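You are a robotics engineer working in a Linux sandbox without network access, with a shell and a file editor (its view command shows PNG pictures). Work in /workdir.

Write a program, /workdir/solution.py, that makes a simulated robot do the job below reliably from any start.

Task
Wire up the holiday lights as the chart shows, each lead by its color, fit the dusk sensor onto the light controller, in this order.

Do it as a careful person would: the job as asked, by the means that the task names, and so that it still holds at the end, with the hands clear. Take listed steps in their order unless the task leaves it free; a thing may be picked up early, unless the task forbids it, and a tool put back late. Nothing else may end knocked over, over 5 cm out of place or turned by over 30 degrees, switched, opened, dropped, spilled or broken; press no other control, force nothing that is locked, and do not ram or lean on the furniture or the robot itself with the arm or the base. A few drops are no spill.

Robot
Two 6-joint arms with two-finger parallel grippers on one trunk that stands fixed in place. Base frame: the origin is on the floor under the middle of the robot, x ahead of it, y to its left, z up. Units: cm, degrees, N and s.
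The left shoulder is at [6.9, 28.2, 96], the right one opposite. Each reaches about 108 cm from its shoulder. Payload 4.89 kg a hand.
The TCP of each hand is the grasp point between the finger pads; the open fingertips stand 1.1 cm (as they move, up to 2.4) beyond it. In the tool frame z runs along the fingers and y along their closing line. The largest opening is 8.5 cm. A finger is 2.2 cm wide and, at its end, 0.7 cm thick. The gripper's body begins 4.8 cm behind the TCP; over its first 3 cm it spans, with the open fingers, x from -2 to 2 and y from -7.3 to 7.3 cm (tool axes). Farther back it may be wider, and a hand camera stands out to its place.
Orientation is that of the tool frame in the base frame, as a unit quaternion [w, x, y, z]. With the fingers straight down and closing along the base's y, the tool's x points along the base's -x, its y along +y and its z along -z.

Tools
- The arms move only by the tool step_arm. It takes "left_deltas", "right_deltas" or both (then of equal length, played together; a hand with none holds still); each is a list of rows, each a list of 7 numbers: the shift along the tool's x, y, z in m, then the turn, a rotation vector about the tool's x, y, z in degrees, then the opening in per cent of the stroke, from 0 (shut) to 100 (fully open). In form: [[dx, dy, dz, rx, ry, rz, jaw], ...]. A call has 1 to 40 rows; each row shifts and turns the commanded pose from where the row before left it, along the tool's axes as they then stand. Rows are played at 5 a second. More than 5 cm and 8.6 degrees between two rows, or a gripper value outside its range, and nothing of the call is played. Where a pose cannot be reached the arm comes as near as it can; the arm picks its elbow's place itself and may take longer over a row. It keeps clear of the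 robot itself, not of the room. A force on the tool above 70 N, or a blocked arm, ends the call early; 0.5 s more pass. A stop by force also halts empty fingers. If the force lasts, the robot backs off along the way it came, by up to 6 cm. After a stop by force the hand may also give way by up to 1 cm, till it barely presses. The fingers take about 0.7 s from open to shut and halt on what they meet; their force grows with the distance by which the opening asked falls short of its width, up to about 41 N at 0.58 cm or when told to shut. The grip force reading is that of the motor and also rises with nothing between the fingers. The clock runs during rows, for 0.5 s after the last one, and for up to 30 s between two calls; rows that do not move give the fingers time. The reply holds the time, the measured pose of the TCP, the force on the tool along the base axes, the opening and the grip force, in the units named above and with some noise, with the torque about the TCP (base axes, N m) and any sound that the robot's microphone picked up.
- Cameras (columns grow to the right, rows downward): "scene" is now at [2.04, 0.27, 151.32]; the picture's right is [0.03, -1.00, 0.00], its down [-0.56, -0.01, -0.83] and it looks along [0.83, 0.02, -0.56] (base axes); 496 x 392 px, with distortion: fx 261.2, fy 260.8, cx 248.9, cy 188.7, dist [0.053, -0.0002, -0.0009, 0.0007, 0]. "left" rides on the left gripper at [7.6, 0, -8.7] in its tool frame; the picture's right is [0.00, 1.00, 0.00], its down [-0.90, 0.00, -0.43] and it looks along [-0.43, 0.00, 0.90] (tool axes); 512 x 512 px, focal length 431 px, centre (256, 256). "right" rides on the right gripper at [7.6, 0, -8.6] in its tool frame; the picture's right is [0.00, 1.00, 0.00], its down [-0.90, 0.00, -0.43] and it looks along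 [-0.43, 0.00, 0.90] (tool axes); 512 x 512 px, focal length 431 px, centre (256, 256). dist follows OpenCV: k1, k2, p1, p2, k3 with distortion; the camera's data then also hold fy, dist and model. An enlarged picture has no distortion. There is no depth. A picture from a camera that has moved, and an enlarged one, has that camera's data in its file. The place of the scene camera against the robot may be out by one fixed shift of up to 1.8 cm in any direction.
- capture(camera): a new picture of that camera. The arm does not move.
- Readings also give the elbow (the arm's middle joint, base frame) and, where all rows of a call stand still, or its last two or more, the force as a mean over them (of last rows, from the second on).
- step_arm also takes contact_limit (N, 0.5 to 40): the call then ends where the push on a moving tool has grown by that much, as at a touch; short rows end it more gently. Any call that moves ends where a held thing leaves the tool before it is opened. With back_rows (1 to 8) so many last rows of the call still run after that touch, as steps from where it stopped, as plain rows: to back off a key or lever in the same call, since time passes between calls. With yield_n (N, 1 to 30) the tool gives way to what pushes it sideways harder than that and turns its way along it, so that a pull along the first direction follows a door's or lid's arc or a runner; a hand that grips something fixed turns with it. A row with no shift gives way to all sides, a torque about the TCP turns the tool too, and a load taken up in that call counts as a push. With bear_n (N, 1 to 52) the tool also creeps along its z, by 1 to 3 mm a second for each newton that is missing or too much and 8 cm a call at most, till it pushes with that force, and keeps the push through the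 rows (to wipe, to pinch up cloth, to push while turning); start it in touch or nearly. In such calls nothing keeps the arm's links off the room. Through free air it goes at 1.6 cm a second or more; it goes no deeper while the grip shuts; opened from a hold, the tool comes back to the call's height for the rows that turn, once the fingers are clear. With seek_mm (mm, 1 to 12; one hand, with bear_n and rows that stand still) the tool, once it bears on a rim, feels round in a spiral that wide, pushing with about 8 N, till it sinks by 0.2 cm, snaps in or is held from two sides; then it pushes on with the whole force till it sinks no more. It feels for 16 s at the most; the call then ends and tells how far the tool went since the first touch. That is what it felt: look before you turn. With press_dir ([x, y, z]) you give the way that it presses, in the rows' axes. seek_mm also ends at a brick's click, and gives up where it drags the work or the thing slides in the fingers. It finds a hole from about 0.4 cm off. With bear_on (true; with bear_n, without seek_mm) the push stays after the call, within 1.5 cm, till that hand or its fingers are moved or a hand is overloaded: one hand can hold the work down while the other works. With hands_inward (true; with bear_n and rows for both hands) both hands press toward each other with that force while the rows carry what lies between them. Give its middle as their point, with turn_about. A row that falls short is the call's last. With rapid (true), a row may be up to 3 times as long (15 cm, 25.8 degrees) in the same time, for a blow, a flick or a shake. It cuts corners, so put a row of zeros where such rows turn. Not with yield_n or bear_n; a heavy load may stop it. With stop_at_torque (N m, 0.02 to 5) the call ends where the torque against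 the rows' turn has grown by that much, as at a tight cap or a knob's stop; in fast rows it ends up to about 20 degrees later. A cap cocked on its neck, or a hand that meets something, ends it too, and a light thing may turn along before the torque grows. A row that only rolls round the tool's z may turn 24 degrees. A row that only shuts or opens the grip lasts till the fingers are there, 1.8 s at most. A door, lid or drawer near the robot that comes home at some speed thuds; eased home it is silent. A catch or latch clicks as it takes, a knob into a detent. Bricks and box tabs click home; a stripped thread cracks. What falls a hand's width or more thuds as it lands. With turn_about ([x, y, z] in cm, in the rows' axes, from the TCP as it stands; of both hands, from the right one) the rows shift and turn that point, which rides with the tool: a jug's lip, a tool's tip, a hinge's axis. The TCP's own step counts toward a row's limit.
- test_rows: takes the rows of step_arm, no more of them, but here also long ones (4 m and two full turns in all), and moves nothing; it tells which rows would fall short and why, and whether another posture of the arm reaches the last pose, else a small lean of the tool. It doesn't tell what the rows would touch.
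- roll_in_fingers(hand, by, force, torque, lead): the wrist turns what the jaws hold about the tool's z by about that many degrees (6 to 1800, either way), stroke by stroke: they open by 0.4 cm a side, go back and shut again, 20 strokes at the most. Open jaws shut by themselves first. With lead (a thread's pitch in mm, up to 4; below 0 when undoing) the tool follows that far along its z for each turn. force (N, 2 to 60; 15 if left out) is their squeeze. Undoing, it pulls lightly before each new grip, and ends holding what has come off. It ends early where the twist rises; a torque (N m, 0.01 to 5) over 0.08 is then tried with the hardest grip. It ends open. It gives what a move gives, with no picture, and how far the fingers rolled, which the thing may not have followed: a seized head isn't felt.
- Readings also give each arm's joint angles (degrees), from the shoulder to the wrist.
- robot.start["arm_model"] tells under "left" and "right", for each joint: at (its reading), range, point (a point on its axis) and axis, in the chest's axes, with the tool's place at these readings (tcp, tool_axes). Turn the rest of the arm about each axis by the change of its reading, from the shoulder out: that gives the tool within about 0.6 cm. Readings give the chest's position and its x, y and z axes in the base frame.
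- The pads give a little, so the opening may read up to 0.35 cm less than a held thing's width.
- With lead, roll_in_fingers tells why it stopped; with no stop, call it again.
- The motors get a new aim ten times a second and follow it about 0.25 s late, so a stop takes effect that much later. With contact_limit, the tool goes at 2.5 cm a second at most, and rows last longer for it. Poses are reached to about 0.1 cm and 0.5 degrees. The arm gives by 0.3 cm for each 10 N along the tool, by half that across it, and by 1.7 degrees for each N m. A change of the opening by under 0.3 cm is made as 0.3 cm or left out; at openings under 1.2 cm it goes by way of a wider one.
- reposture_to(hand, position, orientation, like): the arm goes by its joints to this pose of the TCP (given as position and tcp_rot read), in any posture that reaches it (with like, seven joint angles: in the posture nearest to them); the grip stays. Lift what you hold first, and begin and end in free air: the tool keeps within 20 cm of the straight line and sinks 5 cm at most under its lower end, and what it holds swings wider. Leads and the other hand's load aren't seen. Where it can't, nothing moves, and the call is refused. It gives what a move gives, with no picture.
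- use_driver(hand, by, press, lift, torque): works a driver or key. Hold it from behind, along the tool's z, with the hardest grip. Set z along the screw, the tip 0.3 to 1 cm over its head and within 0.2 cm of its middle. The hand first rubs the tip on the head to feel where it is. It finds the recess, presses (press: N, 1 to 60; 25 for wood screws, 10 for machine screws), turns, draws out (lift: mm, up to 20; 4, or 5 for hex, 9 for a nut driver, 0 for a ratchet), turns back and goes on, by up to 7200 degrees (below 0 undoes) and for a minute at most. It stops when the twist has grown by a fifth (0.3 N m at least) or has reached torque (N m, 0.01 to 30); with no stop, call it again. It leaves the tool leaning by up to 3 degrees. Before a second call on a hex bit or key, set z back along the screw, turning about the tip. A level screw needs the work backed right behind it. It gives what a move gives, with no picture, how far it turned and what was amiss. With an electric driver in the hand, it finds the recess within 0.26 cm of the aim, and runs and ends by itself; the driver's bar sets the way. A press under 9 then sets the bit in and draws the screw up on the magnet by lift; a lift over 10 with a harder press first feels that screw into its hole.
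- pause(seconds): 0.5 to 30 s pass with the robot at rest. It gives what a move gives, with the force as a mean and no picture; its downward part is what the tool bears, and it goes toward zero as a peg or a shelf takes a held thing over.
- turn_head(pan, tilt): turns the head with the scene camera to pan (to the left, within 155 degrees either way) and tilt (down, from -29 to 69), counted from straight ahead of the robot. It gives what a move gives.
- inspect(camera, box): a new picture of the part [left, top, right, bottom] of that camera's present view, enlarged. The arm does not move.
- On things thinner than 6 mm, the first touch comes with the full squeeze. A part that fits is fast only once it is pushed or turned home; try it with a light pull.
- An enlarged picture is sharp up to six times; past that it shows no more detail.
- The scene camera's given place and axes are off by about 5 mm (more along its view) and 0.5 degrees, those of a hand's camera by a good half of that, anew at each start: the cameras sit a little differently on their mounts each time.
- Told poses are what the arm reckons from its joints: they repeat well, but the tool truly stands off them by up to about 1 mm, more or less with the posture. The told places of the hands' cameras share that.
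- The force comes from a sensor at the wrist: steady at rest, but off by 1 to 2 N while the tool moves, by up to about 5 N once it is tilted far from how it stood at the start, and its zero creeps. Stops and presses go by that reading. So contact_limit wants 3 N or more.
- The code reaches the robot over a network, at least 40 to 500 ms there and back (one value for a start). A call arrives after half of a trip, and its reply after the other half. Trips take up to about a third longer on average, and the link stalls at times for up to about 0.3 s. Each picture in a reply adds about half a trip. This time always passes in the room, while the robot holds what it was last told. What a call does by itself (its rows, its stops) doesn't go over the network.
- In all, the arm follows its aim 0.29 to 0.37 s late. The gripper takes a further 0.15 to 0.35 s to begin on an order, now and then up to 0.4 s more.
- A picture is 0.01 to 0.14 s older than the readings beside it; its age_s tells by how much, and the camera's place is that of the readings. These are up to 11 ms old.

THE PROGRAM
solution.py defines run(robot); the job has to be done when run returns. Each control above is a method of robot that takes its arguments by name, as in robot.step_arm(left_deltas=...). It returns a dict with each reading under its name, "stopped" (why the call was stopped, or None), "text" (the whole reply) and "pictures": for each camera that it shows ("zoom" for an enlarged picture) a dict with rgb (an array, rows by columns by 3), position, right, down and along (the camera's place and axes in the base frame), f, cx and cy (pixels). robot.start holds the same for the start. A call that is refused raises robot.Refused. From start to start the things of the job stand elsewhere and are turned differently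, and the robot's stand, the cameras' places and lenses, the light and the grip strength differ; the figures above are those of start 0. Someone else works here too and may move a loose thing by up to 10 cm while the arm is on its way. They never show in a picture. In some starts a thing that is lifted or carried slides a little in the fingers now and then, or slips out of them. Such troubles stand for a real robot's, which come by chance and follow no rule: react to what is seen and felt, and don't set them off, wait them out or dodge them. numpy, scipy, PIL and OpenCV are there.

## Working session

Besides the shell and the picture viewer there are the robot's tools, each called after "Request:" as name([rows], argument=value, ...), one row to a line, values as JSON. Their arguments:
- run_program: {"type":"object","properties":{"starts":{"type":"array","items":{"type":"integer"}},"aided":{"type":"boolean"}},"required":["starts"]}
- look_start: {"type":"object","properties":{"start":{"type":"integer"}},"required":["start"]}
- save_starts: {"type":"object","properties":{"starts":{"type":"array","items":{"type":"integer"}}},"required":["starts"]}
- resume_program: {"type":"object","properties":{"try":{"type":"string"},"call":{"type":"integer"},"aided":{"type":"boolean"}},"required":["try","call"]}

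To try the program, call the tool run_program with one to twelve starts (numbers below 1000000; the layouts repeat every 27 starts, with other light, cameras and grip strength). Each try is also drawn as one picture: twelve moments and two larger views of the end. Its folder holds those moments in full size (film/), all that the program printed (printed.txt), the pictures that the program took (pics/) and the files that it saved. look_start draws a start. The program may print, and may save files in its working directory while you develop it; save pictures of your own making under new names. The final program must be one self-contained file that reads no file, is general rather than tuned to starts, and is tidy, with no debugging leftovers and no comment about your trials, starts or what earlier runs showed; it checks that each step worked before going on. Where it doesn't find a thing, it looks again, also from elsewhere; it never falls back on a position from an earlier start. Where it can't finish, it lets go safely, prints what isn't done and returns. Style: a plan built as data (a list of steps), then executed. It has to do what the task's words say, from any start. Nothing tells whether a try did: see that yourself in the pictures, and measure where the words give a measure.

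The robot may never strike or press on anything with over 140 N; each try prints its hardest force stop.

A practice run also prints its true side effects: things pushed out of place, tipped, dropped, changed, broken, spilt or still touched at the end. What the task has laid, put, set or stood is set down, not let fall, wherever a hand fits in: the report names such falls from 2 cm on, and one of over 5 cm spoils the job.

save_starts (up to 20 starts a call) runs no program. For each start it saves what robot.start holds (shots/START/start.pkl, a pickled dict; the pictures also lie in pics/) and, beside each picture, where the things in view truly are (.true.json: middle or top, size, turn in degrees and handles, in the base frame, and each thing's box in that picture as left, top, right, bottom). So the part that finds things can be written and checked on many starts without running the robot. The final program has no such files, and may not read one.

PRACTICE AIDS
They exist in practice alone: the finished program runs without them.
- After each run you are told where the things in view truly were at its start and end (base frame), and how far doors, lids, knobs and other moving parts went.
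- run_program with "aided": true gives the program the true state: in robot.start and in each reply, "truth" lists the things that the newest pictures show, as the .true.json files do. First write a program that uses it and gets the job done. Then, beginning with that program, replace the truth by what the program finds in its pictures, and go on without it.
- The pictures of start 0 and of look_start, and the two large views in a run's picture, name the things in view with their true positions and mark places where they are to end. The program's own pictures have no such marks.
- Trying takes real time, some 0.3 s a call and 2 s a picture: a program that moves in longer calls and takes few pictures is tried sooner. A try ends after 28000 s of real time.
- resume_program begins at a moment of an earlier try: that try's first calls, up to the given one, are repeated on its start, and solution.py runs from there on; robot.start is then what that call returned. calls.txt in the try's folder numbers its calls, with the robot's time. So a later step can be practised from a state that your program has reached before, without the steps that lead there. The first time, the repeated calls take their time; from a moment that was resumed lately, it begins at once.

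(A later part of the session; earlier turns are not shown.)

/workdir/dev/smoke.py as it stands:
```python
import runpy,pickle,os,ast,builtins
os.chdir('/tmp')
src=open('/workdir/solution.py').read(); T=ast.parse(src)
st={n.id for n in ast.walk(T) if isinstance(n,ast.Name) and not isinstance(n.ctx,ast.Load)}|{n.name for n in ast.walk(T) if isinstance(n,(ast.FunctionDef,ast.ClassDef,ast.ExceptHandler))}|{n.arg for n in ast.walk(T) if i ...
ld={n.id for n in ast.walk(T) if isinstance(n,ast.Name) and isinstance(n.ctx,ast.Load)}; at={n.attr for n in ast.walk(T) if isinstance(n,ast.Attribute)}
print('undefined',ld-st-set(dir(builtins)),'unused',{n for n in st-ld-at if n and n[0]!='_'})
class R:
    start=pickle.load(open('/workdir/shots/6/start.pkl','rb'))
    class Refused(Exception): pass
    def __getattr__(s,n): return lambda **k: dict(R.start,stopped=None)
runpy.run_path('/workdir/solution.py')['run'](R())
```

```bash
cd /workdir && cat mk.sh && cat src/a_base.py src/b_vision.py
```

```text
#!/bin/bash
cd /workdir; cat src/*.py > solution.py; [ "$1" = final ] || cat dev/hook.py >> solution.py; wc -l solution.py; python dev/smoke.py | tail -n 3
"""Wire the holiday lights as the chart shows, then fit the dusk sensor.

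Each hand camera is first calibrated on the controller's sockets. From then on all places are in
the bench frame: the origin lies on the table under the middle socket, x points into the sockets,
y to the left and z up. Units are cm, degrees and N.
"""
import itertools
from collections.abc import Callable
from contextlib import suppress
from dataclasses import dataclass, field, replace
from functools import cached_property

import cv2
import numpy as np
from scipy.optimize import least_squares
from scipy.spatial import cKDTree
from scipy.spatial.transform import Rotation
from scipy.special import expit

X, Y, Z = np.eye(3)

# The hand, in the tool frame.
STROKE = 8.5
CAMERA_PLACE = np.array([7.6, 0.0, -8.7])
CAMERA_AXIS = np.array([-0.43, 0.0, 0.903])

# The arm: where the left one's first two axes meet, and its lengths from there to the TCP.
SHOULDER = np.array([6.0, 42.0, 96.0])
ARM_LENGTH, ARM_OFFSET, WRIST_LENGTH, HAND_LENGTH = 81.5, 13.3, 10.0, 24.2
ROLL_LIMIT = 170.0
STIFFNESS = 40.0

# Ways of working: heights, the x of the lane for carrying leads, and forces.
HOVER, LIFT, LANE = 7.0, 4.4, -11.0
TOUCH, CARRY_GUARD, TEST_PULL, FIRM_PUSH = 4.0, 7.0, 2.0, 52.0
CALIBRATION_VIEWS = [(34, 0, 30, 0), (22, 12, 15, 0), (20, -15, 45, 0), (22, -40, 22, 0), (26, -5, 25, -25)]

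# How far before and behind the sockets things are looked for, and how far to the sides they are put.
TABLE_DEPTH, WORK_WIDTH = 45.0, 66.0

# The controller.
SOCKET_HEIGHT = 3.8
OUTPUTS = np.array([[0.0, y, SOCKET_HEIGHT] for y in (6.0, 0.0, -6.0)])
POST_SEAT = np.array([7.0, -7.0, 7.2])
POST_LENGTH = 1.2

# The leads. A plug's frame lies in the middle of its body, with x along the pin.
LEAD_COLOURS = ("red", "white", "black")
LEAD_LENGTH = 40.0
CABLE_WIDTH = 0.4
PLUG_HALF = np.array([1.4, 0.7, 0.7])
PIN_LENGTH = 1.0

# The dusk sensor. Its frame lies in the middle of its blue body, with z through the dome.
SENSOR_RADIUS = 1.7
SENSOR_HALF = 1.4

# The lights, by the colour that they and their pictures on the chart have.
LIGHTS = {"tree": "green", "star": "yellow", "cane": "red"}
HUES = {"green": (-0.85, -0.53), "yellow": (0.15, -0.99), "red": (1.0, 0.0)}

# Their wire figures, as upright slabs: half the width, the foot and the top of each.
ORNAMENTS = {"tree": [(1.0, 7, 9), (6.5, 8.5, 28)], "cane": [(3.0, 7, 10), (7.0, 10, 28)],
             "star": [(0.8, 7, 12), (4.4, 11.2, 13), (4.0, 13, 16.5), (7.0, 16.5, 26)]}

# The chart, from the middle of its sheet: the rows' heights, and the columns of drawn plugs and of lights.
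CHART_HALF = np.array([0.5, 21.0, 14.85])
CHART_HEIGHT, CHART_LEAN = 13.55, 29.5
CHART_ROWS = (5.75, -1.85, -9.45)
CHART_PLUGS, CHART_ICONS = -9.5, -15.0


class Setback(Exception):
    """An attempt came to nothing; its step may be tried afresh."""


class Awkward(Setback):
    """A thing can't be taken as it lies."""


# ---------------------------------------------------------------------------------------- geometry

def unit(v):
    return v / np.linalg.norm(v, axis=-1, keepdims=True)


def turn(axis, degrees=1.0):
    return Rotation.from_rotvec(np.radians(degrees) * np.asarray(axis, float)).as_matrix()


def bearing(v):
    return np.degrees(np.arctan2(v[1], v[0]))


def attitude(heading=0.0, pitch=0.0, lean=0.0):
    """Tool axes: fingers down, pitched forward, leant to the left, then turned to a heading."""
    return turn(Z, heading) @ turn(X, lean) @ turn(Y, -pitch) @ np.diag([-1.0, 1.0, -1.0])


def corners(half):
    return np.array(list(itertools.product((-1, 1), repeat=3))) * half


def ring(radius, level, count=16):
    angles = np.linspace(0, 2 * np.pi, count, endpoint=False)
    return np.column_stack([radius * np.cos(angles), radius * np.sin(angles), np.full(count, level)])


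def turned(*profile):
    """Points on a body of revolution about z, given by radii and their levels."""
    return np.vstack([ring(radius, level) for radius, level in profile])


def lattice(xs, ys, zs):
    """Points at all combinations of the coordinates, one of which is a single value."""
    return np.stack(np.meshgrid(xs, ys, zs, indexing="ij"), -1).squeeze().astype(float)


@dataclass
class Pose:
    p: np.ndarray = field(default_factory=lambda: np.zeros(3))
    R: np.ndarray = field(default_factory=lambda: np.eye(3))

    def __post_init__(self):
        self.p = np.asarray(self.p, float)

    def __matmul__(self, other):
        return Pose(self.place(other.p), self.R @ other.R)

    def place(self, points):
        return np.asarray(points) @ self.R.T + self.p

    def local(self, points):
        return (np.asarray(points) - self.p) @ self.R

    def inverse(self):
        return Pose(-self.R.T @ self.p, self.R.T)

    def twist(self):
        return Rotation.from_matrix(self.R).as_rotvec(degrees=True)

    def shifted(self, by):
        return Pose(self.p + by, self.R)

    def backed(self, distance):
        return self.shifted(-distance * self.R[:, 2])

    def way_to(self, other, stride, swing=8.0):
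        """Evenly spaced poses that lead to another pose, that one included."""
        shift = other.p - self.p
        twist = (self.inverse() @ other).twist()
        count = int(max(np.linalg.norm(shift) / stride, np.linalg.norm(twist) / swing)) + 1
        return [Pose(self.p + shift * k / count, self.R @ turn(twist, k / count)) for k in range(1, count + 1)]


@dataclass
class Box:
    pose: Pose
    half: np.ndarray

    @classmethod
    def between(cls, low, high):
        return cls(Pose(np.add(low, high) / 2), np.subtract(high, low) / 2)

    @property
    def top(self):
        return self.pose.p[2] + self.half[2]

    def shifted(self, by):
        return Box(self.pose.shifted(by), self.half)

    def corners(self, margin=0.0):
        return self.pose.place(corners(np.add(self.half, margin)))

    def may_hide(self, point, eye):
        """False where a point and an eye lie before the same face."""
        a, b = self.pose.local([point, eye])
        return not ((a * b > 0) & (np.minimum(np.abs(a), np.abs(b)) > self.half)).any()

    def distance(self, points):
        beyond = np.abs(self.pose.local(points)) - self.half
        return np.linalg.norm(np.maximum(beyond, 0), axis=-1) + np.minimum(beyond.max(-1), 0)


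UNDER_TABLE = Box.between((-200, -200, -9), (200, 200, -0.45))
CONTROLLER = Box.between((0, -10, 0), (10, 10, 6))
POST_SHOULDER = Box.between(POST_SEAT - (1.1, 1.1, 1.2), POST_SEAT + (1.1, 1.1, 0))
CONTROLLER_FITTINGS = (Box.between((3.8, -12.4, 0), (6.2, 12.4, 0.5)), Box(Pose(POST_SEAT), np.array([0.8, 0.8, POST_LENGTH])))
LIGHT_BASE = Box.between((0, -4, 0), (9, 4, 7))
LIGHT_FLANGE = Box.between((3.3, -6.4, 0), (5.7, 6.4, 0.5))


def ornament(light):
    return [Box.between((6.45, -half, low), (7.55, half, high)) for half, low, high in ORNAMENTS[light]]


def looking_at(point, distance, axes):
    """The tool pose that has a point in the middle of the hand camera's picture."""
    return Pose(point - axes @ (CAMERA_PLACE + distance * CAMERA_AXIS), axes)


def fingertip(opening):
    """How far the fingertips stand beyond the TCP: they swing on links."""
    return 1.1 + 0.925 * (np.sqrt(5.715 ** 2 - (opening / 2 - 0.5) ** 2) - 4.31)


def hand_spheres(opening):
    """The hand as spheres (x, y, z, radius) in the tool frame."""
    y, tip = opening / 2, fingertip(opening)
    quarter = [(0.8, y + 0.35, tip - 0.33, 0.35), (0.45, y + 0.7, tip - 1.3, 0.7), (0.45, y + 0.7, tip - 2.3, 0.7),
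               (0.45, y + 0.7, tip - 3.3, 0.7), (0.9, y + 0.8, -2.3, 1.0), (0.55, y + 2.7, -3.1, 0.85),
               (0.55, y / 2 + 4.4, -5.3, 0.9), (0.55, 6.1, -7.5, 0.85), (0, 2.3, -4.2, 1.9), (0, 1.8, -6.3, 1.95),
               (0, 2.6, -8.3, 1.95), (0, 2.0, -10.5, 1.9), (2.2, 1.0, -11.3, 1.5)]
    mirrored = [(a * x, b * y, z, r) for x, y, z, r in quarter for a in (-1, 1) for b in (-1, 1)]
    barrel = [(0, 0, z, 3.9) for z in np.arange(-13.5, -28, -2.25)]
    connector = [(-4.6, y, z, 0.9) for y in (-0.8, 0.8) for z in (-8.9, -10.9)]
    camera = [(8.1, 0, -9.8, 1.95), (5.3, 0, -11.2, 0.9)]
    return np.array(mirrored + barrel + connector + camera)



# ------------------------------------------------------------------------------------------ vision

def disc(size):
    size = int(size) // 2 * 2 + 1
    return cv2.getStructuringElement(cv2.MORPH_ELLIPSE, (size, size))


def grown(mask, size):
    return cv2.dilate(mask.astype(np.uint8), disc(size)) > 0


def opened(mask, size):
    return cv2.morphologyEx(mask.astype(np.uint8), cv2.MORPH_OPEN, disc(size)) > 0


def closed(mask, size):
    return ~opened(~mask, size)


def filled(mask):
    """A mask without specks, each of its patches grown to its convex hull."""
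    mask = opened(mask, 3).astype(np.uint8)
    for outline in cv2.findContours(mask, cv2.RETR_EXTERNAL, cv2.CHAIN_APPROX_SIMPLE)[0]:
        cv2.fillConvexPoly(mask, cv2.convexHull(outline), 1)
    return mask > 0


def lookup(image, pixels):
    """An image's values at pixels; zero outside the picture."""
    places = pixels.astype(np.float32).reshape(len(pixels), -1, 2)
    values = cv2.remap(image.astype(np.float32), places, None, cv2.INTER_LINEAR)
    return values.reshape(pixels.shape[:-1] + image.shape[2:])


def outside(pixels, points):
    """How far pixels lie outside the convex hull of points; below zero within it."""
    hull = points[cv2.convexHull(points.astype(np.float32), returnPoints=False).ravel()]
    normals = unit(np.roll(hull, -1, 0) - hull)[:, ::-1] * (1, -1)
    return (pixels @ normals.T - (hull * normals).sum(1)).max(1)


def tints(rgb):
    """Redness, blueness and lightness of each pixel, as logarithms."""
    r, g, b = np.moveaxis(np.log(cv2.GaussianBlur(rgb.astype(np.float32), (0, 0), 0.7) + 4), -1, 0)
    return np.dstack([r - g, b - g, g])


@dataclass
class View:
    """A picture with its camera's pose, what blocks the sight, and the table's near edge."""
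    rgb: np.ndarray
    pose: Pose
    f: float
    centre: np.ndarray
    fingers: tuple = ()
    solids: tuple = ()
    edge: float = -TABLE_DEPTH

    def project(self, points):
        local = self.pose.local(points)
        return self.centre + self.f * local[..., :2] / np.maximum(local[..., 2:], 0.5)

    def rays(self, pixels):
        flat = (np.asarray(pixels, float) - self.centre) / self.f
        return unit(np.concatenate([flat, np.ones_like(flat[..., :1])], -1)) @ self.pose.R.T

    def on_plane(self, pixels, normal, level):
        rays = self.rays(pixels)
        return self.pose.p + rays * ((level - self.pose.p @ normal) / (rays @ normal))[..., None]

    def scale(self, points):
        """Pixels to the centimetre at points."""
        return self.f / np.maximum(self.pose.local(points)[..., 2], 0.5)

    def sample(self, image, points):
        return lookup(image, self.project(points))

    def cover(self, shapes):
        """The pixels that convex shapes, given by their corners, take up."""
        mask = np.zeros(self.rgb.shape[:2], np.uint8)
        for points in shapes:
            if self.pose.local(points)[:, 2].max() > 0.5:
                cv2.fillConvexPoly(mask, cv2.convexHull(self.project(points).round().astype(np.int32)), 1)
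        return mask > 0

    @cached_property
    def ground(self):
        """For each pixel, the point that it shows at the height of a cable on the table."""
        return self.on_plane(np.dstack(np.indices(self.rgb.shape[:2])[::-1]), Z, CABLE_WIDTH / 2)

    def unhidden(self, point=None):
        """The pixels without fingers and solids; given a point, only the solids before it count."""
        solids = [box.corners(0.25) for box in self.solids if point is None or box.may_hide(point, self.pose.p)]
        return ~self.cover((*self.fingers, *solids))

    @cached_property
    def table(self):
        """The pixels that show the table top or what lies loose on it."""
        return self.unhidden() & (self.edge < self.ground[..., 0]) & (self.ground[..., 0] < TABLE_DEPTH)

    @cached_property
    def contrasts(self):
        """Redness, blueness and lightness against the wood of the table."""
        values = tints(self.rgb)
        warm = self.table & (values[..., 0] - values[..., 1] > 0.4)
        return np.moveaxis(values - np.median(values[warm] if warm.any() else values[0], 0), -1, 0)

    @cached_property
    def colours(self):
        """A mask for each colour."""
        red, blue, light = self.contrasts
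        wood = (np.abs(red) < 0.2) & (np.abs(blue) < 0.17)
        around = [cv2.GaussianBlur((wood * v).astype(np.float32), (0, 0), 14) for v in (light, 1)]
        light = light - around[0] / (around[1] + 0.003)
        masks = {"red": red > 0.5, "blue": (blue > 0.75) & (red < -0.45),
                 "green": (red < -0.55) & (blue < 0.25), "yellow": (blue < -0.22) & (red < 0.05)}
        plain = ~(masks["red"] | masks["blue"] | masks["green"])
        masks["white"] = plain & (blue > 0.25) & (red < 0.0) & (light > -0.2)
        masks["black"] = plain & (blue - 0.35 * light > 0.4) & (red < 0.1) & (light <= -0.2)
        masks["wood"] = wood
        return masks

    @cached_property
    def sensor(self):
        """The pixels of the sensor, whose dome and dark rim might pass for leads."""
        return grown(filled(self.colours["blue"]), 13)

    @cached_property
    def top(self):
        """The table's wood, with the leads that lie on it taken in."""
        size = 2.6 * self.scale(self.on_plane(self.centre, Z, 0))
        return self.table & closed(opened(self.colours["wood"], 3), min(size, 81))

    def leads(self, colours):
        """The pixels of leads of these colours on the table, without specks."""
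        mask = np.zeros_like(self.table)
        for colour in colours:
            _, labels = cv2.connectedComponents((self.colours[colour] & self.top & ~self.sensor).astype(np.uint8))
            areas = np.bincount(labels.ravel(), self.scale(self.ground).ravel() ** -2.0)
            mask |= (labels > 0) & (areas[labels] > 1.2)
        return mask

    def room(self, points, colours):
        """How far the table is bare round points, where only leads of these colours count."""
        bare = np.pad((self.top & ~self.leads(colours))[1:-1, 1:-1], 1).astype(np.uint8)
        return self.sample(cv2.distanceTransform(bare, cv2.DIST_L2, 5), points) / self.scale(points)


def find_holes(view):
    """Small dark spots with a light rim all round: the pixel and the width in pixels of each."""
    blue = cv2.GaussianBlur(view.rgb[..., 2].astype(np.float32), (0, 0), 0.6)
    light = cv2.morphologyEx(blue, cv2.MORPH_CLOSE, disc(21))
    holes = []
    for share in (0.55, 0.7):
        dark = (blue < share * light).astype(np.uint8)
        count, labels, stats, _ = cv2.connectedComponentsWithStats(dark, connectivity=4)
        for k in range(1, count):
            left, top, width, height, area = stats[k]
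            if not (6 <= area <= 350 and area > 0.4 * width * height and max(width, height) < 3 * min(width, height)):
                continue
            if min(left, top) < 4 or left + width + 4 > blue.shape[1] or top + height + 4 > blue.shape[0]:
                continue
            window = np.s_[top - 4:top + height + 4, left - 4:left + width + 4]
            spot, wider = (grown(labels[window] == k, size) for size in (3, 5))
            rim = blue[window][wider & ~spot]
            level = np.median(rim)
            if level < 70 or rim.min() < 0.5 * level or blue[window][spot].min() > 0.55 * level:
                continue
            weight = np.clip(0.85 * level - blue[window], 0, None) * spot
            rows, columns = np.mgrid[window]
            pixel = np.array([(weight * columns).sum(), (weight * rows).sum()]) / weight.sum()
            if all(np.linalg.norm(pixel - other) > 3 for other, _ in holes):
                holes.append((pixel, max(width, height)))
    return holes


def find_outputs(view):
    """The controller's three sockets: their pixels, from the left, and their middle in space."""
    grey = view.rgb.mean(2)
    best = None
    for trio in itertools.combinations(find_holes(view), 3):
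        pixels = np.array(sorted((pixel for pixel, _ in trio), key=lambda pixel: -pixel[0]))
        a, b, c = view.rays(pixels)
        ka, kc = np.linalg.lstsq(np.column_stack([a, c]), 2 * b, rcond=None)[0]
        along = unit(ka * a - kc * c)
        distance = np.linalg.norm(OUTPUTS[0] - OUTPUTS[2]) / np.linalg.norm(ka * a - kc * c)
        bend = distance * np.linalg.norm((ka * a + kc * c) / 2 - b)
        if bend > 0.1 or abs(along[2]) > 0.1 or along[1] < 0.8:
            continue
        middle = view.pose.p + distance * b
        widths = np.array([width for _, width in trio]) / view.scale(middle)
        rims, beside = (view.sample(grey, middle + np.outer(OUTPUTS[:, 1] - off, along)) for off in (0.52, 1.6))
        if 0.35 < widths.min() and widths.max() < 1.05 and (beside < 0.7 * rims).all():
            if best is None or bend + abs(along[2]) < best[0]:
                best = bend + abs(along[2]), pixels, middle
    return best and best[1:]


def fit_calibration(sightings):
    """The camera's seat on the hand and the bench's pose, from several sightings of the outputs."""
    def unpack(v):
        return Pose(v[:3], turn(v[3:6])), Pose(v[6:9], turn(Z, v[9]))

    def misfit(v):
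        mount, bench = unpack(v)
        errors = [replace(view, pose=view.pose @ mount).project(bench.place(OUTPUTS)) - pixels
                  for view, pixels, _ in sightings]
        return np.concatenate([np.ravel(errors), v[:6]])

    fit = least_squares(misfit, np.r_[np.zeros(6), sightings[-1][2] - OUTPUTS[1], 0.0], loss="soft_l1")
    if np.abs(fit.fun[:-6]).max() > 2.5:
        raise Setback("the sightings of the controller disagree")
    return unpack(fit.x)


def find_lights(view):
    """The socket of each light in view, told apart by the colour of the stem above it."""
    found = {}
    for pixel, width in find_holes(view):
        socket = view.on_plane(pixel, X, 0)
        if abs(socket[2] - SOCKET_HEIGHT) > 0.7 or not 0.3 < width / view.scale(socket) < 1.1:
            continue
        face = view.sample(view.rgb.min(2), socket + ring(2.2, 0)[:, ::-1])
        stem = lattice(6.5, socket[1] + np.arange(-3.2, 3.2, 0.1), np.arange(7, 9, 0.1))
        shares = {name: view.sample(view.colours[colour], stem).mean() for name, colour in LIGHTS.items()}
        name = max(shares, key=shares.get)
        if face.min() > 90 and shares[name] > 0.03:
            found[name] = socket
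    return found


def is_empty(view, socket):
    """Whether a socket's hole shows."""
    return any(np.linalg.norm(view.on_plane(pixel, X, 0) - socket) < 0.4 for pixel, _ in find_holes(view))


def other_leads(colour):
    return [other for other in LEAD_COLOURS if other != colour]


def lead_points(views, colours):
    """Points of the table on which leads of these colours lie."""
    points = np.vstack([view.ground[view.leads(colours)] for view in views])
    return points[points[:, 0] < 8]


def gap_between(points, others):
    return cKDTree(others).query(points)[0].min(initial=np.inf)


def find_edge(view):
    """The x of the table's near edge."""
    xs = np.arange(-5, -45, -0.2)
    wood = view.sample(view.colours["wood"], lattice(xs, view.pose.p[1] + np.arange(-12, 12, 0.2), 0)).mean(1)
    return xs[np.argmax(np.append(wood[:-1], 0) < 0.2)]


def find_chart(view):
    """The chart's pose: its origin is the middle of the sheet, with z up the sheet and x into it."""
    _, blue, light = view.contrasts
    paper = filled((blue > 0.28) & (light > 0.05) & view.unhidden())
    outlines, _ = cv2.findContours(paper.astype(np.uint8), cv2.RETR_EXTERNAL, cv2.CHAIN_APPROX_NONE)
    outline = max(outlines, key=cv2.contourArea, default=None)
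    if outline is None or cv2.contourArea(outline) < 15000:
        return None
    outline = outline[:, 0]
    outline = outline[(np.abs(outline - view.centre) < view.centre - 2).all(1)]

    def pose(v):
        return Pose([v[0], v[1], CHART_HEIGHT], turn(Z, v[2]) @ turn(Y, CHART_LEAN))

    def errors(v):
        return outside(outline, view.project(pose(v).place(corners(CHART_HALF * (0, 1, 1)))))

    middle = view.on_plane(outline.mean(0), Z, CHART_HEIGHT)
    rough = least_squares(errors, [middle[0], middle[1], 0.0], loss="soft_l1")
    fine = least_squares(errors, rough.x, loss="cauchy")
    return pose(fine.x) if np.percentile(np.abs(fine.fun), 60) < 2 else None


def read_chart(view, chart):
    """For each output, the lead's colour and the light that its row shows; None if that is unclear."""
    values, visible = tints(view.rgb), view.unhidden()

    def patch(image, y, z, width, height):
        points = lattice(0, y + np.linspace(-width, width, 30) / 2, z + np.linspace(-height, height, 30) / 2)
        return view.sample(image, chart.place(points.reshape(-1, 3)))

    leads, icons = [], []
    for z in CHART_ROWS:
        paper = np.median(patch(values, CHART_PLUGS, z, 5.0, 5.0), 0)
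        red, _, light = np.median(patch(values, CHART_PLUGS, z, 1.4, 0.8), 0) - paper
        leads.append("red" if red > 0.4 else "black" if light < -0.5 else "white")
        icon, weights = (patch(image, CHART_ICONS, z, 6.0, 6.5) for image in (values, visible))
        icons.append(weights @ (icon - paper)[:, :2] / len(weights))

    def likeness(lights):
        return sum(icon @ HUES[LIGHTS[light]] for icon, light in zip(icons, lights))

    *_, second, best = sorted(itertools.permutations(LIGHTS), key=likeness)
    clear = len(set(leads)) == len(leads) and likeness(best) - likeness(second) > 0.06
    return list(zip(leads, best)) if clear else None
```

```bash
cd /workdir && cat src/c_things.py src/d_arm.py
```

```text
# ------------------------------------------------------------------------------------ loose things

@dataclass
class Fit:
    """How a part goes home.

    Pushed inward with the probe's force, it goes deeper than the entry only where it has found its way in.
    It feels for that at the offsets (along the closing line and across it), and round each in a spiral.
    """
    inward: np.ndarray
    length: float
    probe: float
    entry: float
    offsets: list
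    spiral: float = 0.0


@dataclass
class Thing:
    """Something loose that rests at a level: on the table or on top of a box."""
    colour: str
    pose: Pose
    level: float = 0.0
    misfit: float = 0.0

    def __str__(self):
        return f"{self.colour} {type(self).__name__.lower()}"

    @classmethod
    def find(cls, view, colour, supports=()):
        """All things of this kind and colour in a picture."""
        mask = cls.silhouette(view, colour)
        depth = cv2.distanceTransform(mask.astype(np.uint8), cv2.DIST_L2, 5) / view.scale(view.ground)
        _, _, stats, middles = cv2.connectedComponentsWithStats((depth > 0.48).astype(np.uint8))

        def at_level(pixel, level):
            guesses = [cls(colour, Pose(view.on_plane(pixel, Z, level + rest.p[2]), turn(Z, heading) @ rest.R), level)
                       for rest, headings in cls.rests for heading in headings]
            return cls.match(view, mask, guesses[0].telling(view) | view.colours["wood"], guesses)

        found = []
        for pixel in middles[1:][np.argsort(-stats[1:, cv2.CC_STAT_AREA])][:6]:
            levels = [0.0] + [box.top for box in supports if box.distance(view.on_plane(pixel, Z, box.top + 1.4)) < 1.6]
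            found.append(min((at_level(pixel, level) for level in levels), key=lambda thing: thing.misfit))
        return distinct(thing for thing in found if thing.misfit < cls.worst_misfit)

    @classmethod
    def match(cls, view, mask, known, guesses):
        """Shift and turn the best guesses till their outline fits a mask, and give the one that fits best."""
        scale = view.scale(guesses[0].pose.p)
        span = np.arange(-3.4, 3.41, 0.1)
        offsets = lattice(span, span, 0)[..., :2]
        pixels = view.project(guesses[0].pose.p) + scale * offsets[np.linalg.norm(offsets, axis=-1) < span[-1]]
        seen, weight = (lookup(image, pixels) for image in (mask, known))

        def moved(thing, v):
            return replace(thing, pose=Pose(thing.pose.p + (v[0], v[1], 0), turn(Z, 30 * v[2]) @ thing.pose.R))

        def cover(thing, part, swell):
            return expit((swell - outside(pixels, view.project(thing.pose.place(part))) / scale) / 0.04)

        def differences(thing, swell):
            drawing = np.zeros(len(pixels))
            for value, part in thing.parts(view):
                drawing += (value - drawing) * cover(thing, part, swell)
            return weight * (drawing - seen)

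        def errors(v, thing):
            return np.append(differences(moved(thing, v), 0.15 * np.tanh(v[3] / 0.15)), [v[2], 20 * v[3]])

        guesses = sorted(guesses, key=lambda guess: np.square(differences(guess, 0)).sum())[:4]
        fits = [least_squares(errors, np.zeros(4), args=(guess,), ftol=1e-3, max_nfev=25) for guess in guesses]
        fit, guess = min(zip(fits, guesses), key=lambda pair: pair[0].cost)
        best = moved(guess, fit.x)
        area, near = (np.max([cover(best, part, swell) for _, part in best.parts(view)], 0) for swell in (0, 0.45))
        return replace(best, misfit=(near @ fit.fun[:-2] ** 2 + 0.5 * (1 - weight) @ area + 1) / (area.sum() + 1))

    def restings(self, spot, heading, rest=0):
        """Poses in which it can be laid on a spot of the table, those nearest to a heading first."""
        pose, _ = self.rests[rest]
        return [Pose(spot + pose.p, turn(Z, heading + spin) @ pose.R) for spin in sorted(range(-150, 181, 30), key=abs)]

    def grasps(self, firm):
        """Tool poses that take it by its sides, the handiest first; if asked, only those firm enough to push with."""
        tips = corners([1.1, self.width / 2, 0]) + fingertip(self.width) * Z
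        for offset, *angles in self.approaches() + ([] if firm else self.makeshifts()):
            grasp = Pose(self.pose.p + offset, attitude(*angles)).backed(self.depth)
            lacking = self.level + 0.1 - grasp.place(tips)[:, 2].min()
            yield grasp.backed(max(lacking, 0) / -grasp.R[2, 2])


class Plug(Thing):
    width, opening, depth = 2 * PLUG_HALF[1], 2.9, 1.8
    clear_misfit, worst_misfit, doubt = 0.13, 0.3, 2.5
    fit = Fit(X, PIN_LENGTH, probe=20.0, entry=0.33,
              offsets=[(0, 0.06), (0, 0.3), (0, -0.18), (0, 0.55), (0.25, 0.1), (-0.25, 0.1), (0, 0.8), (0, -0.42)])
    rests = [(Pose(PLUG_HALF[2] * Z), range(0, 360, 30))]
    body = np.vstack([corners(PLUG_HALF - 0.13 * (1 - axis)) for axis in (X, Y, Z)])
    boot = turned((0.52, -1.4), (0.33, -2.4))[:, ::-1]
    cable = turned((0.2, -2.4), (0.2, -4.5))[:, ::-1]
    pin = turned((0.27, 1.4), (0.27, 2.4))[:, ::-1]

    @staticmethod
    def telling(view):
        """The pixels that tell whether it is there."""
        return view.table & (view.ground[..., 0] < 16) & ~view.sensor

    @classmethod
    def silhouette(cls, view, colour):
        return view.colours[colour] & cls.telling(view)

    def parts(self, _view):
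        return [(1.0, self.body), (1.0, self.boot), (1.0, self.cable), (0.4, self.pin)]

    def ways(self, places, pitches):
        axis = self.pose.R[:, 0]
        return [(place * axis, bearing(axis) + flip, pitch) for place in places for flip in (0, 180) for pitch in pitches]

    def approaches(self):
        return self.ways([-0.3], (15, 24, 32, 5, -10, -25))

    def makeshifts(self):
        return self.ways([-1.2, 1.2], (15, 0, 30, -15, -30, 40, -40))


class Sensor(Thing):
    width, opening, depth = 2 * SENSOR_RADIUS, 4.6, 1.3
    clear_misfit, worst_misfit, doubt = 0.08, 0.5, 15.0
    fit = Fit(-Z, POST_LENGTH, probe=10.0, entry=0.65, offsets=[(0, 0), (0, 0.4), (0, -0.4)], spiral=0.7)
    rests = [(Pose(SENSOR_HALF * Z), [0]), (Pose(SENSOR_RADIUS * Z, turn(Y, 90)), range(0, 360, 30)),
             (Pose(SENSOR_HALF * Z, turn(Y, 180)), [0])]
    body = turned((1.5, -SENSOR_HALF), (SENSOR_RADIUS, -1.2), (SENSOR_RADIUS, 1.15), (1.45, SENSOR_HALF))
    dome = turned((1.05, SENSOR_HALF), (0.85, 1.65), (0.4, 1.8))

    @staticmethod
    def silhouette(view, colour):
        """One on the blue body and two on the dome."""
        core = filled(view.colours[colour])
        body = filled(grown(core, 5) & (view.contrasts[1] > 0.4) | core)
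        shaded = core & ~view.colours[colour] & (view.contrasts[2] > -1.0)
        dome = opened(view.colours["white"] & (core | grown(core, 21) & view.table) | shaded, 5)
        return np.maximum(body, 2 * dome) * (view.ground[..., 0] < TABLE_DEPTH)

    def telling(self, view):
        return view.unhidden(self.pose.p)

    def parts(self, view):
        """What is drawn of it, from the back to the front."""
        parts = [(1.0, self.body), (2.0, self.dome)]
        return parts if self.pose.local(view.pose.p)[2] > SENSOR_HALF else parts[::-1]

    def ways(self, rise, pitches, leans=(0,), step=10):
        axis = self.pose.R[:, 2]
        if abs(axis[2]) < 0.5:
            return [(0 * Z, heading, pitch) for pitch in pitches for heading in (bearing(axis), bearing(-axis))]
        ways = itertools.product([rise * Z], range(-180, 180, step), pitches, leans)
        return sorted(ways, key=lambda way: abs(way[1]) / 6 + abs(way[2] - 15))

    def approaches(self):
        return self.ways(0.2, (15, 25, 5, 33, -15, -25))

    def makeshifts(self):
        steep = [sign * pitch for pitch in range(20, 47, 2) for sign in (1, -1)]
        return self.ways(0.7, range(-42, 43, 7)) + self.ways(1.3, steep, (0, 6, -6), step=3)


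def distinct(things):
    """The clearest sighting of each thing, the clearest first."""
    things = sorted(things, key=lambda thing: thing.misfit)
    return [thing for k, thing in enumerate(things)
            if all(np.linalg.norm(thing.pose.p - other.pose.p) > 1.3 for other in things[:k])]


# -------------------------------------------------------------------------------------------- arms

class Link:
    """The robot, with its newest readings and what it has heard."""

    def __init__(self, robot):
        self.robot = robot
        self.readings = robot.start
        self.heard = ""

    def call(self, tool, **arguments):
        try:
            reply = getattr(self.robot, tool)(**arguments)
        except self.robot.Refused as refusal:
            raise Setback(f"{tool} was refused: {refusal}") from refusal
        self.readings = {**self.readings, **reply}
        self.heard += str(reply.get("heard") or "")
        return reply


class Arm:
    """One arm, with the bench's pose and its camera's seat as that arm has measured them."""

    def __init__(self, link, name):
        self.link = link
        self.name = name
        self.side = 1 if name == "left" else -1
        self.bench = Pose()
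        self.mount = Pose()
        self.opening = STROKE
        self.strain = np.zeros(3)  # how far the commanded pose has been driven past the measured one
        self.tare = np.zeros(3)
        self.load = None  # the thing in the fingers, with its pose in the tool frame
        self.origin = None  # the pose in which that thing lay

    def read(self, what):
        return self.link.readings[f"{self.name}_{what}"]

    @property
    def pose(self):
        w, x, y, z = self.read("tcp_rot")
        return self.bench.inverse() @ Pose(self.read("position"), Rotation.from_quat([x, y, z, w]).as_matrix())

    @property
    def width(self):
        return self.read("grip_width")

    @property
    def force(self):
        return np.array(self.read("ft_force")) @ self.bench.R

    @property
    def rest(self):
        return self.bench.inverse() @ Pose([50, 50 * self.side, 106], attitude(0, 10))

    def posture(self, pose):
        """For a tool pose: the reach to spare, the last joint's angle, and the wrist as spheres."""
        shoulder = self.bench.local(SHOULDER * (1, self.side, 1))
        last = pose.backed(HAND_LENGTH).p
        span = max(np.linalg.norm((last - shoulder)[:2]), ARM_OFFSET)
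        ahead, across, _ = turn(Z, bearing(last - shoulder) + self.side * np.degrees(np.arcsin(ARM_OFFSET / span))).T
        axis = unit(np.cross(pose.R[:, 2], across))
        middle = last - WRIST_LENGTH * axis
        spare = ARM_LENGTH - np.hypot((middle - shoulder) @ ahead, (middle - shoulder)[2])
        centres = [(last + middle) / 2, middle - 2 * axis] + [middle + k * self.side * across for k in (0, 5, 10, 14)]
        return spare, bearing(-axis @ pose.R), np.column_stack([centres, np.full(len(centres), 4.3)])

    def way(self, start, end, stride):
        """Poses from one pose to another, turning the way round that the last joint can go."""
        roll = self.posture(end)[1] - self.posture(start)[1]
        if abs(roll) < 100:
            return start.way_to(end, stride)
        stops = [start] + [Pose(start.p + k * (end.p - start.p), turn(Z, k * roll) @ start.R) for k in (1 / 3, 2 / 3)]
        return [pose for here, there in zip(stops, stops[1:] + [end]) for pose in here.way_to(there, stride)]

    def row(self, shift=(0, 0, 0), twist=(0, 0, 0)):
        return [float(v) for v in (*np.divide(shift, 100), *twist, 100 * self.opening / STROKE)]

    def play(self, rows, **options):
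        """Play rows; True if they all ran."""
        for first in range(0, len(rows), 40):
            reply = self.link.call("step_arm", **{f"{self.name}_deltas": rows[first:first + 40]}, **options)
            if reply["stopped"]:
                self.strain = np.zeros(3)
                self.link.call("pause", seconds=1.0)
            if self.load and self.width < 0.6 * self.load.width:
                lost, self.load = self.load, None
                raise Setback(f"the {lost} slipped out of the fingers")
            if reply["stopped"]:
                return False
        return True

    def go(self, *poses, stride=4.0, guard=None):
        """Move through poses, stopping at a push of the guard's size; True if it got there."""
        path = [self.pose.shifted(self.strain)]
        for pose in poses:
            path += self.way(path[-1], pose, stride)
        self.strain = np.zeros(3)
        moves = [here.inverse() @ there for here, there in itertools.pairwise(path)]
        rows = [self.row(move.p, move.twist()) for move in moves] + [self.row()]
        return self.play(rows, contact_limit=guard) if guard else self.play(rows)

    def grip(self, opening):
        self.opening = opening
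        self.play([self.row()] * 4)

    def seek(self, direction, force, width):
        """Bear on a rim and feel round in a spiral till the tool sinks."""
        self.play([self.row()] * 3, bear_n=force, seek_mm=10 * width, press_dir=(direction @ self.pose.R).tolist())

    def bear(self, direction, force, travel):
        """Creep one way till the tool pushes with a force or something is heard; False if it meets nothing."""
        start, heard = self.pose.p, self.link.heard
        for _ in range(30):
            here = self.pose
            missing = force + (self.force - self.tare) @ direction
            if missing <= 0 or self.link.heard != heard:
                return True
            if np.linalg.norm(here.p - start) > travel:
                break
            step = np.clip(missing / STIFFNESS, 0.05, 0.3) * direction
            if not self.play([self.row(step @ here.R), self.row()]):
                return True
            self.strain += (step - self.pose.p + here.p) @ direction * direction
        return False
```

```bash
cd /workdir && cat src/e_cell.py
```

```text
# ---------------------------------------------------------------------------------------- workcell

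class Workcell:
    """Both arms and what stands on the bench: moving, looking, taking and putting."""

    def __init__(self, robot):
        self.link = Link(robot)
        self.arms = [Arm(self.link, "left"), Arm(self.link, "right")]  # the one last at work comes first
        self.sockets = {f"output {k}": place for k, place in enumerate(OUTPUTS, 1)}
        self.wired = {}
        self.chart = None
        self.edge = -TABLE_DEPTH
        self.housings = []
        self.fittings = []

    @property
    def solids(self):
        plugs = [Box(Pose(self.sockets[socket] - 2.2 * X), np.array([2.2, 0.7, 0.7])) for socket in self.wired]
        return self.housings + self.fittings + plugs + ([Box(self.chart, CHART_HALF)] if self.chart else [])

    # Moving

    def clearance(self, arm, poses, opening, load=None):
        """The least gap between the arm and the solids at these tool poses; -inf if it can't take them up."""
        hand = hand_spheres(opening)
        if load:
            hand = np.vstack([hand, [*load.pose.p, 0.65 * load.width]])
        spheres = []
        for pose in poses:
            spare, roll, wrist = arm.posture(pose)
            if spare < 0 or abs(roll) > ROLL_LIMIT:
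                return -np.inf
            spheres += [wrist, np.column_stack([pose.place(hand[:, :3]), hand[:, 3]])]
        spheres = np.vstack(spheres)
        return min((box.distance(spheres[:, :3]) - spheres[:, 3]).min() for box in self.solids + [UNDER_TABLE])

    def route(self, arm, goal, opening):
        """The shortest of a few ways to a goal that keeps well clear, or else the clearest."""
        def exits(pose):
            def raised(start, height):
                return start.shifted(max(height - start.p[2], 0) * Z)

            def in_front(start):
                return start.shifted(min(LANE - start.p[0], 0) * X)

            back = pose.backed(10)
            ways = [[pose], [pose, raised(pose, 18)], [pose, back], [pose, back, raised(back, 34)]]
            return ways + [way + [in_front(way[-1])] for way in ways] + [[pose, pose.backed(25)]]

        def length(way):
            return np.linalg.norm(np.diff([pose.p for pose in way], axis=0), axis=1).sum() + 0.1 * len(way)

        def gap(way):
            steps = [pose for here, there in itertools.pairwise(way) for pose in arm.way(here, there, 2.0)]
            return self.clearance(arm, steps[1:] or steps, opening, arm.load)

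        wanted = min(2.0, *(max(self.clearance(arm, [pose], opening, arm.load), 0) for pose in (arm.pose, goal))) - 0.2
        best = (-np.inf, None)
        for way in sorted((out + back[::-1] for out in exits(arm.pose) for back in exits(goal)), key=length):
            best = max(best, (gap(way), way), key=lambda pair: pair[0])
            if best[0] >= wanted:
                break
        if best[0] < min(wanted, 0.2):
            raise Setback("there is no clear way for the arm")
        return best[1][1:]

    def travel(self, arm, goal, opening=None):
        """Bring an arm to a pose, with the other out of its way; gently, if it carries something."""
        self.arms.sort(key=lambda other: other is not arm)
        self.retire(self.arms[1])
        self.move(arm, goal, opening)

    def move(self, arm, goal, opening=None):
        if opening is not None and opening < arm.opening:
            arm.grip(opening)
        way = self.route(arm, goal, arm.width)
        if not (arm.go(*way, stride=2.0, guard=CARRY_GUARD) if arm.load else arm.go(*way)):
            raise Setback(f"the {arm.name} arm was stopped on its way")
        if opening is not None and opening > arm.opening:
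            arm.grip(opening)

    def retire(self, arm):
        if np.linalg.norm(arm.pose.p - arm.rest.p) > 2:
            self.move(arm, arm.rest)

    # Looking

    def look(self, arm):
        picture = self.link.call("capture", camera=arm.name)["pictures"][arm.name]
        told = Pose(picture["position"], np.column_stack([picture[axis] for axis in ("right", "down", "along")]))
        tool = arm.pose
        fingers = [tool.place(sphere[:3] + corners(sphere[3] + 0.1)) for sphere in hand_spheres(arm.width)
                   if sphere[2] > -6 and sphere[3] <= 1]
        return View(picture["rgb"], arm.bench.inverse() @ told @ arm.mount, picture["f"],
                    np.array([picture["cx"], picture["cy"]]) - 0.5, fingers, self.solids, self.edge)

    def looks(self, aims):
        """Views, one by one, for those aims (point, distance, heading, pitch) that an arm can take up."""
        for point, distance, heading, pitch in aims:
            poses = [looking_at(point, distance, attitude(heading, pitch + more)) for more in (0, 8, 16)]
            for pose, arm in itertools.product(poses, self.arms):
                if arm.posture(pose)[0] > 2 and self.clearance(arm, [pose], STROKE) > 2:
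                    self.travel(arm, pose, STROKE)
                    yield self.look(arm)
                    break

    def find(self, kind, colour, views):
        supports = self.housings + [POST_SHOULDER] if kind is Sensor else []
        return distinct(thing for view in views for thing in kind.find(view, colour, supports))

    def look_closer(self, thing):
        """The clearest sighting of a doubtful thing from close by, as a list; empty if it isn't there."""
        sightings = []
        aims = [(thing.pose.p, distance, heading, pitch)
                for distance in (26, 40) for heading, pitch in ((0, -12), (40, 5), (-40, 5))]
        for view in itertools.islice(self.looks(aims), 2):
            sightings = distinct(sightings + [seen for seen in self.find(type(thing), thing.colour, [view])
                                              if np.linalg.norm(seen.pose.p - thing.pose.p) < thing.doubt])
            if sightings and sightings[0].misfit < thing.clear_misfit:
                break
        return sightings[:1]

    def search(self, kind, colour, near, count=1):
        """Look over the table, outward from a place, till so many things are found: those and the views."""
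        rows = (-6, 14) if kind is Sensor else (-6,)
        places = [np.array([x, y, 0]) for x in rows for y in near[1] + np.arange(-112, 113, 28) if abs(y) < WORK_WIDTH]
        places.sort(key=lambda place: np.linalg.norm(place - near))
        aims = [(place, 44, 0, 8) for place in places] + [(place + (4, 14, 0), 36, 0, -8) for place in places]
        things, views = [], []
        for view in self.looks(aims):
            views.append(view)
            for seen in self.find(kind, colour, [view]):
                if len(things) < count and len(distinct(things + [seen])) > len(things):
                    things = distinct(things + ([seen] if seen.misfit < kind.clear_misfit else self.look_closer(seen)))
            if len(things) == count:
                break
        return things, views

    def bare_spots(self, views, colours, ideal, room):
        """Places on the table with so much room from leads of these colours, roomy ones near an ideal first."""
        spots = lattice(np.arange(self.edge + 5, 14, 1.5), np.arange(-WORK_WIDTH, WORK_WIDTH + 1, 2.0), 0).reshape(-1, 3)
        rooms = np.max([view.room(spots, colours) for view in views], 0)
        order = np.argsort(np.linalg.norm(spots - ideal, axis=1) - 5 * np.minimum(rooms, room + 2))
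        return spots[order][rooms[order] > room]

    # Taking and putting

    def can_grasp(self, arm, grasp, thing, margin=0.35, reach=0.3):
        """Whether an arm gets to a grasp with a margin from the solids, and with some reach to spare."""
        way = (grasp.backed(back) for back in np.linspace(0, HOVER, 5))
        return arm.posture(grasp)[0] > reach and self.clearance(arm, way, thing.opening) > margin

    def choose(self, thing, goals, firm=False, acceptable=lambda goal: True):
        """An arm and a grasp that take a thing and can hold it at one of the goals, with that goal."""
        ups = np.reshape([goal.R[2] for goal in goals], (-1, 3))
        refused = set()
        for grasp in thing.grasps(firm):
            hold = thing.pose.inverse() @ grasp
            from_above = np.flatnonzero((ups @ hold.R[:, 2] < -0.64) & (np.abs(ups @ hold.R[:, 1]) < 0.15))
            for arm in self.arms:
                if len(from_above) and self.can_grasp(arm, grasp, thing):
                    for k in from_above:
                        if k not in refused and self.can_grasp(arm, goals[k] @ hold, thing, reach=2.0):
                            if acceptable(goals[k]):
                                return arm, grasp, goals[k]
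                            refused.add(k)
        return None

    def take(self, thing, goals, **demands):
        """Go over a thing, look again from close by and pick it up: gives the arm and the goal it suits."""
        for _ in range(4):
            choice = self.choose(thing, goals, **demands)
            if not choice:
                raise Awkward(f"no grasp suits the {thing}")
            arm, grasp, goal = choice
            self.travel(arm, grasp.backed(HOVER), thing.opening)
            before = thing.pose
            thing = min(self.find(type(thing), thing.colour, [self.look(arm)]), default=None,
                        key=lambda seen: np.linalg.norm(seen.pose.p - before.p))
            if not thing:
                raise Awkward("the thing to be taken is not seen from close by")
            change = before.inverse() @ thing.pose
            grasp = thing.pose @ before.inverse() @ grasp
            if np.linalg.norm(change.p) < 1.2 and np.linalg.norm(change.twist()) < 20:
                if self.can_grasp(arm, grasp, thing, margin=0.2, reach=0.1):
                    self.pinch(arm, grasp, thing)
                    return arm, goal
        raise Awkward(f"the {thing} is seen elsewhere each time")

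    def pinch(self, arm, grasp, thing):
        """Lower the fingers round a thing, shut them and lift; a second time higher, to clear a cable."""
        for rise in (0.0, CABLE_WIDTH):
            arrived = rise or arm.go(grasp.backed(2.2), guard=TOUCH)
            if arrived and not arm.go(grasp.backed(rise), stride=0.2, guard=TOUCH):
                arm.go(arm.pose.backed(0.1))
            if grasp.local(arm.pose.p)[2] < -0.7:
                break
            arm.grip(0)
            if abs(arm.width - thing.width) < 0.2:
                held = arm.pose.inverse() @ thing.pose
                arm.origin = thing.pose
                arm.load = replace(thing, pose=Pose(held.p * (1, 0, 1), grasp.R.T @ thing.pose.R), level=0.0)
                if not arm.go(arm.pose.backed(LIFT / -grasp.R[2, 2]), guard=CARRY_GUARD):
                    raise Setback(f"the {thing} is held back")
                return
            arm.grip(thing.opening)
        raise Awkward(f"the fingers did not get hold of the {thing}")

    def lay_down(self, arm, goal):
        """Carry the load to a resting pose on the table, set it down and let go."""
        tool = goal @ arm.load.pose.inverse()
        self.carry(arm, tool.shifted(LIFT * Z))
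        if arm.go(tool.shifted(1.2 * Z), guard=TOUCH):
            arm.go(tool, stride=0.2, guard=TOUCH)
        self.release(arm)

    def carry(self, arm, tool):
        """Bring the load to a tool pose; a lead goes by the lane, where its cable stays clear of the sockets."""
        if arm.load.colour in LEAD_COLOURS and abs(tool.p[1] - arm.pose.p[1]) > 3:
            for pose in (arm.pose, tool):
                if pose.p[0] > LANE + 1:
                    self.move(arm, Pose([LANE, pose.p[1], max(pose.p[2], arm.pose.p[2])], pose.R))
        self.move(arm, tool)

    def release(self, arm):
        if arm.strain.any():
            arm.go(arm.pose, stride=0.3)
        opening, arm.load = arm.load.opening, None
        arm.grip(opening)
        arm.go(arm.pose.backed(HOVER), stride=1.0)

    def entries(self, arm, seat):
        """Bring the load before its seat and feel for the way in; yields whenever the load has gone in some way."""
        fit = arm.load.fit
        tool = seat @ arm.load.pose.inverse()
        sideways = tool.R[:, 1] * np.sign(tool.R[1, 1])
        self.carry(arm, tool.shifted(-(fit.length + 2) * fit.inward))
        for a, b in fit.offsets:
            mouth = tool.shifted(a * sideways + b * np.cross(fit.inward, sideways) - fit.length * fit.inward)
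            arm.go(mouth.shifted(-0.8 * fit.inward), stride=0.3, guard=CARRY_GUARD)
            arm.tare, self.link.heard = arm.force, ""
            depths = (-0.3,) if fit.spiral else (-0.4, fit.length + 1)
            arm.go(*(mouth.shifted(depth * fit.inward) for depth in depths), stride=0.12, guard=fit.probe)
            if fit.spiral:
                arm.seek(fit.inward, fit.probe, fit.spiral)
            if "snap" in self.link.heard or (arm.pose.p - mouth.p) @ fit.inward > fit.entry:
                yield
            arm.go(arm.pose.shifted(((mouth.p - arm.pose.p) @ fit.inward - 0.8) * fit.inward), stride=0.3)

    def push_home(self, arm):
        """Push the load on till it snaps in; True if it then stands a light pull."""
        inward = arm.load.fit.inward
        if "snap" not in self.link.heard:
            arm.bear(inward, FIRM_PUSH, 0.9)
        if "snap" not in self.link.heard:
            return False
        return arm.bear(-inward, TEST_PULL, 0.5) and "pop" not in self.link.heard

    def press_down(self, arm, top):
        """Press on a point with the shut fingertips; True if something snaps in."""
        axes = next((axes for axes in (attitude(0, pitch) for pitch in range(0, 36, 5))
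                     if self.clearance(arm, [Pose(top, axes).backed(back) for back in (1.5, 5)], 0) > 0.3), arm.pose.R)
        touch = Pose(top, axes).backed(fingertip(0))
        self.travel(arm, touch.shifted(2.5 * Z), 0)
        arm.tare, self.link.heard = arm.force, ""
        if not arm.go(touch.shifted(-0.6 * Z), stride=0.15, guard=TOUCH):
            arm.bear(-Z, FIRM_PUSH, 1.0)
        arm.go(touch.shifted(2.5 * Z), stride=0.4)
        return "snap" in self.link.heard

    def let_go(self):
        """Leave the hands empty and raised. A load goes back to where it lay, or else down on the spot."""
        arm = self.arms[0]
        with suppress(Setback):
            if arm.load:
                self.lay_down(arm, arm.origin)
        with suppress(Setback):
            if arm.load:
                height = arm.pose.place(arm.load.pose.p)[2]
                arm.go(arm.pose.shifted(-height * Z), stride=0.25, guard=TOUCH)
                self.release(arm)
        if arm.opening < Plug.opening:
            arm.grip(Plug.opening)
        if arm.pose.p[2] < HOVER:
            arm.go(arm.pose.backed(HOVER), stride=1.0)
```

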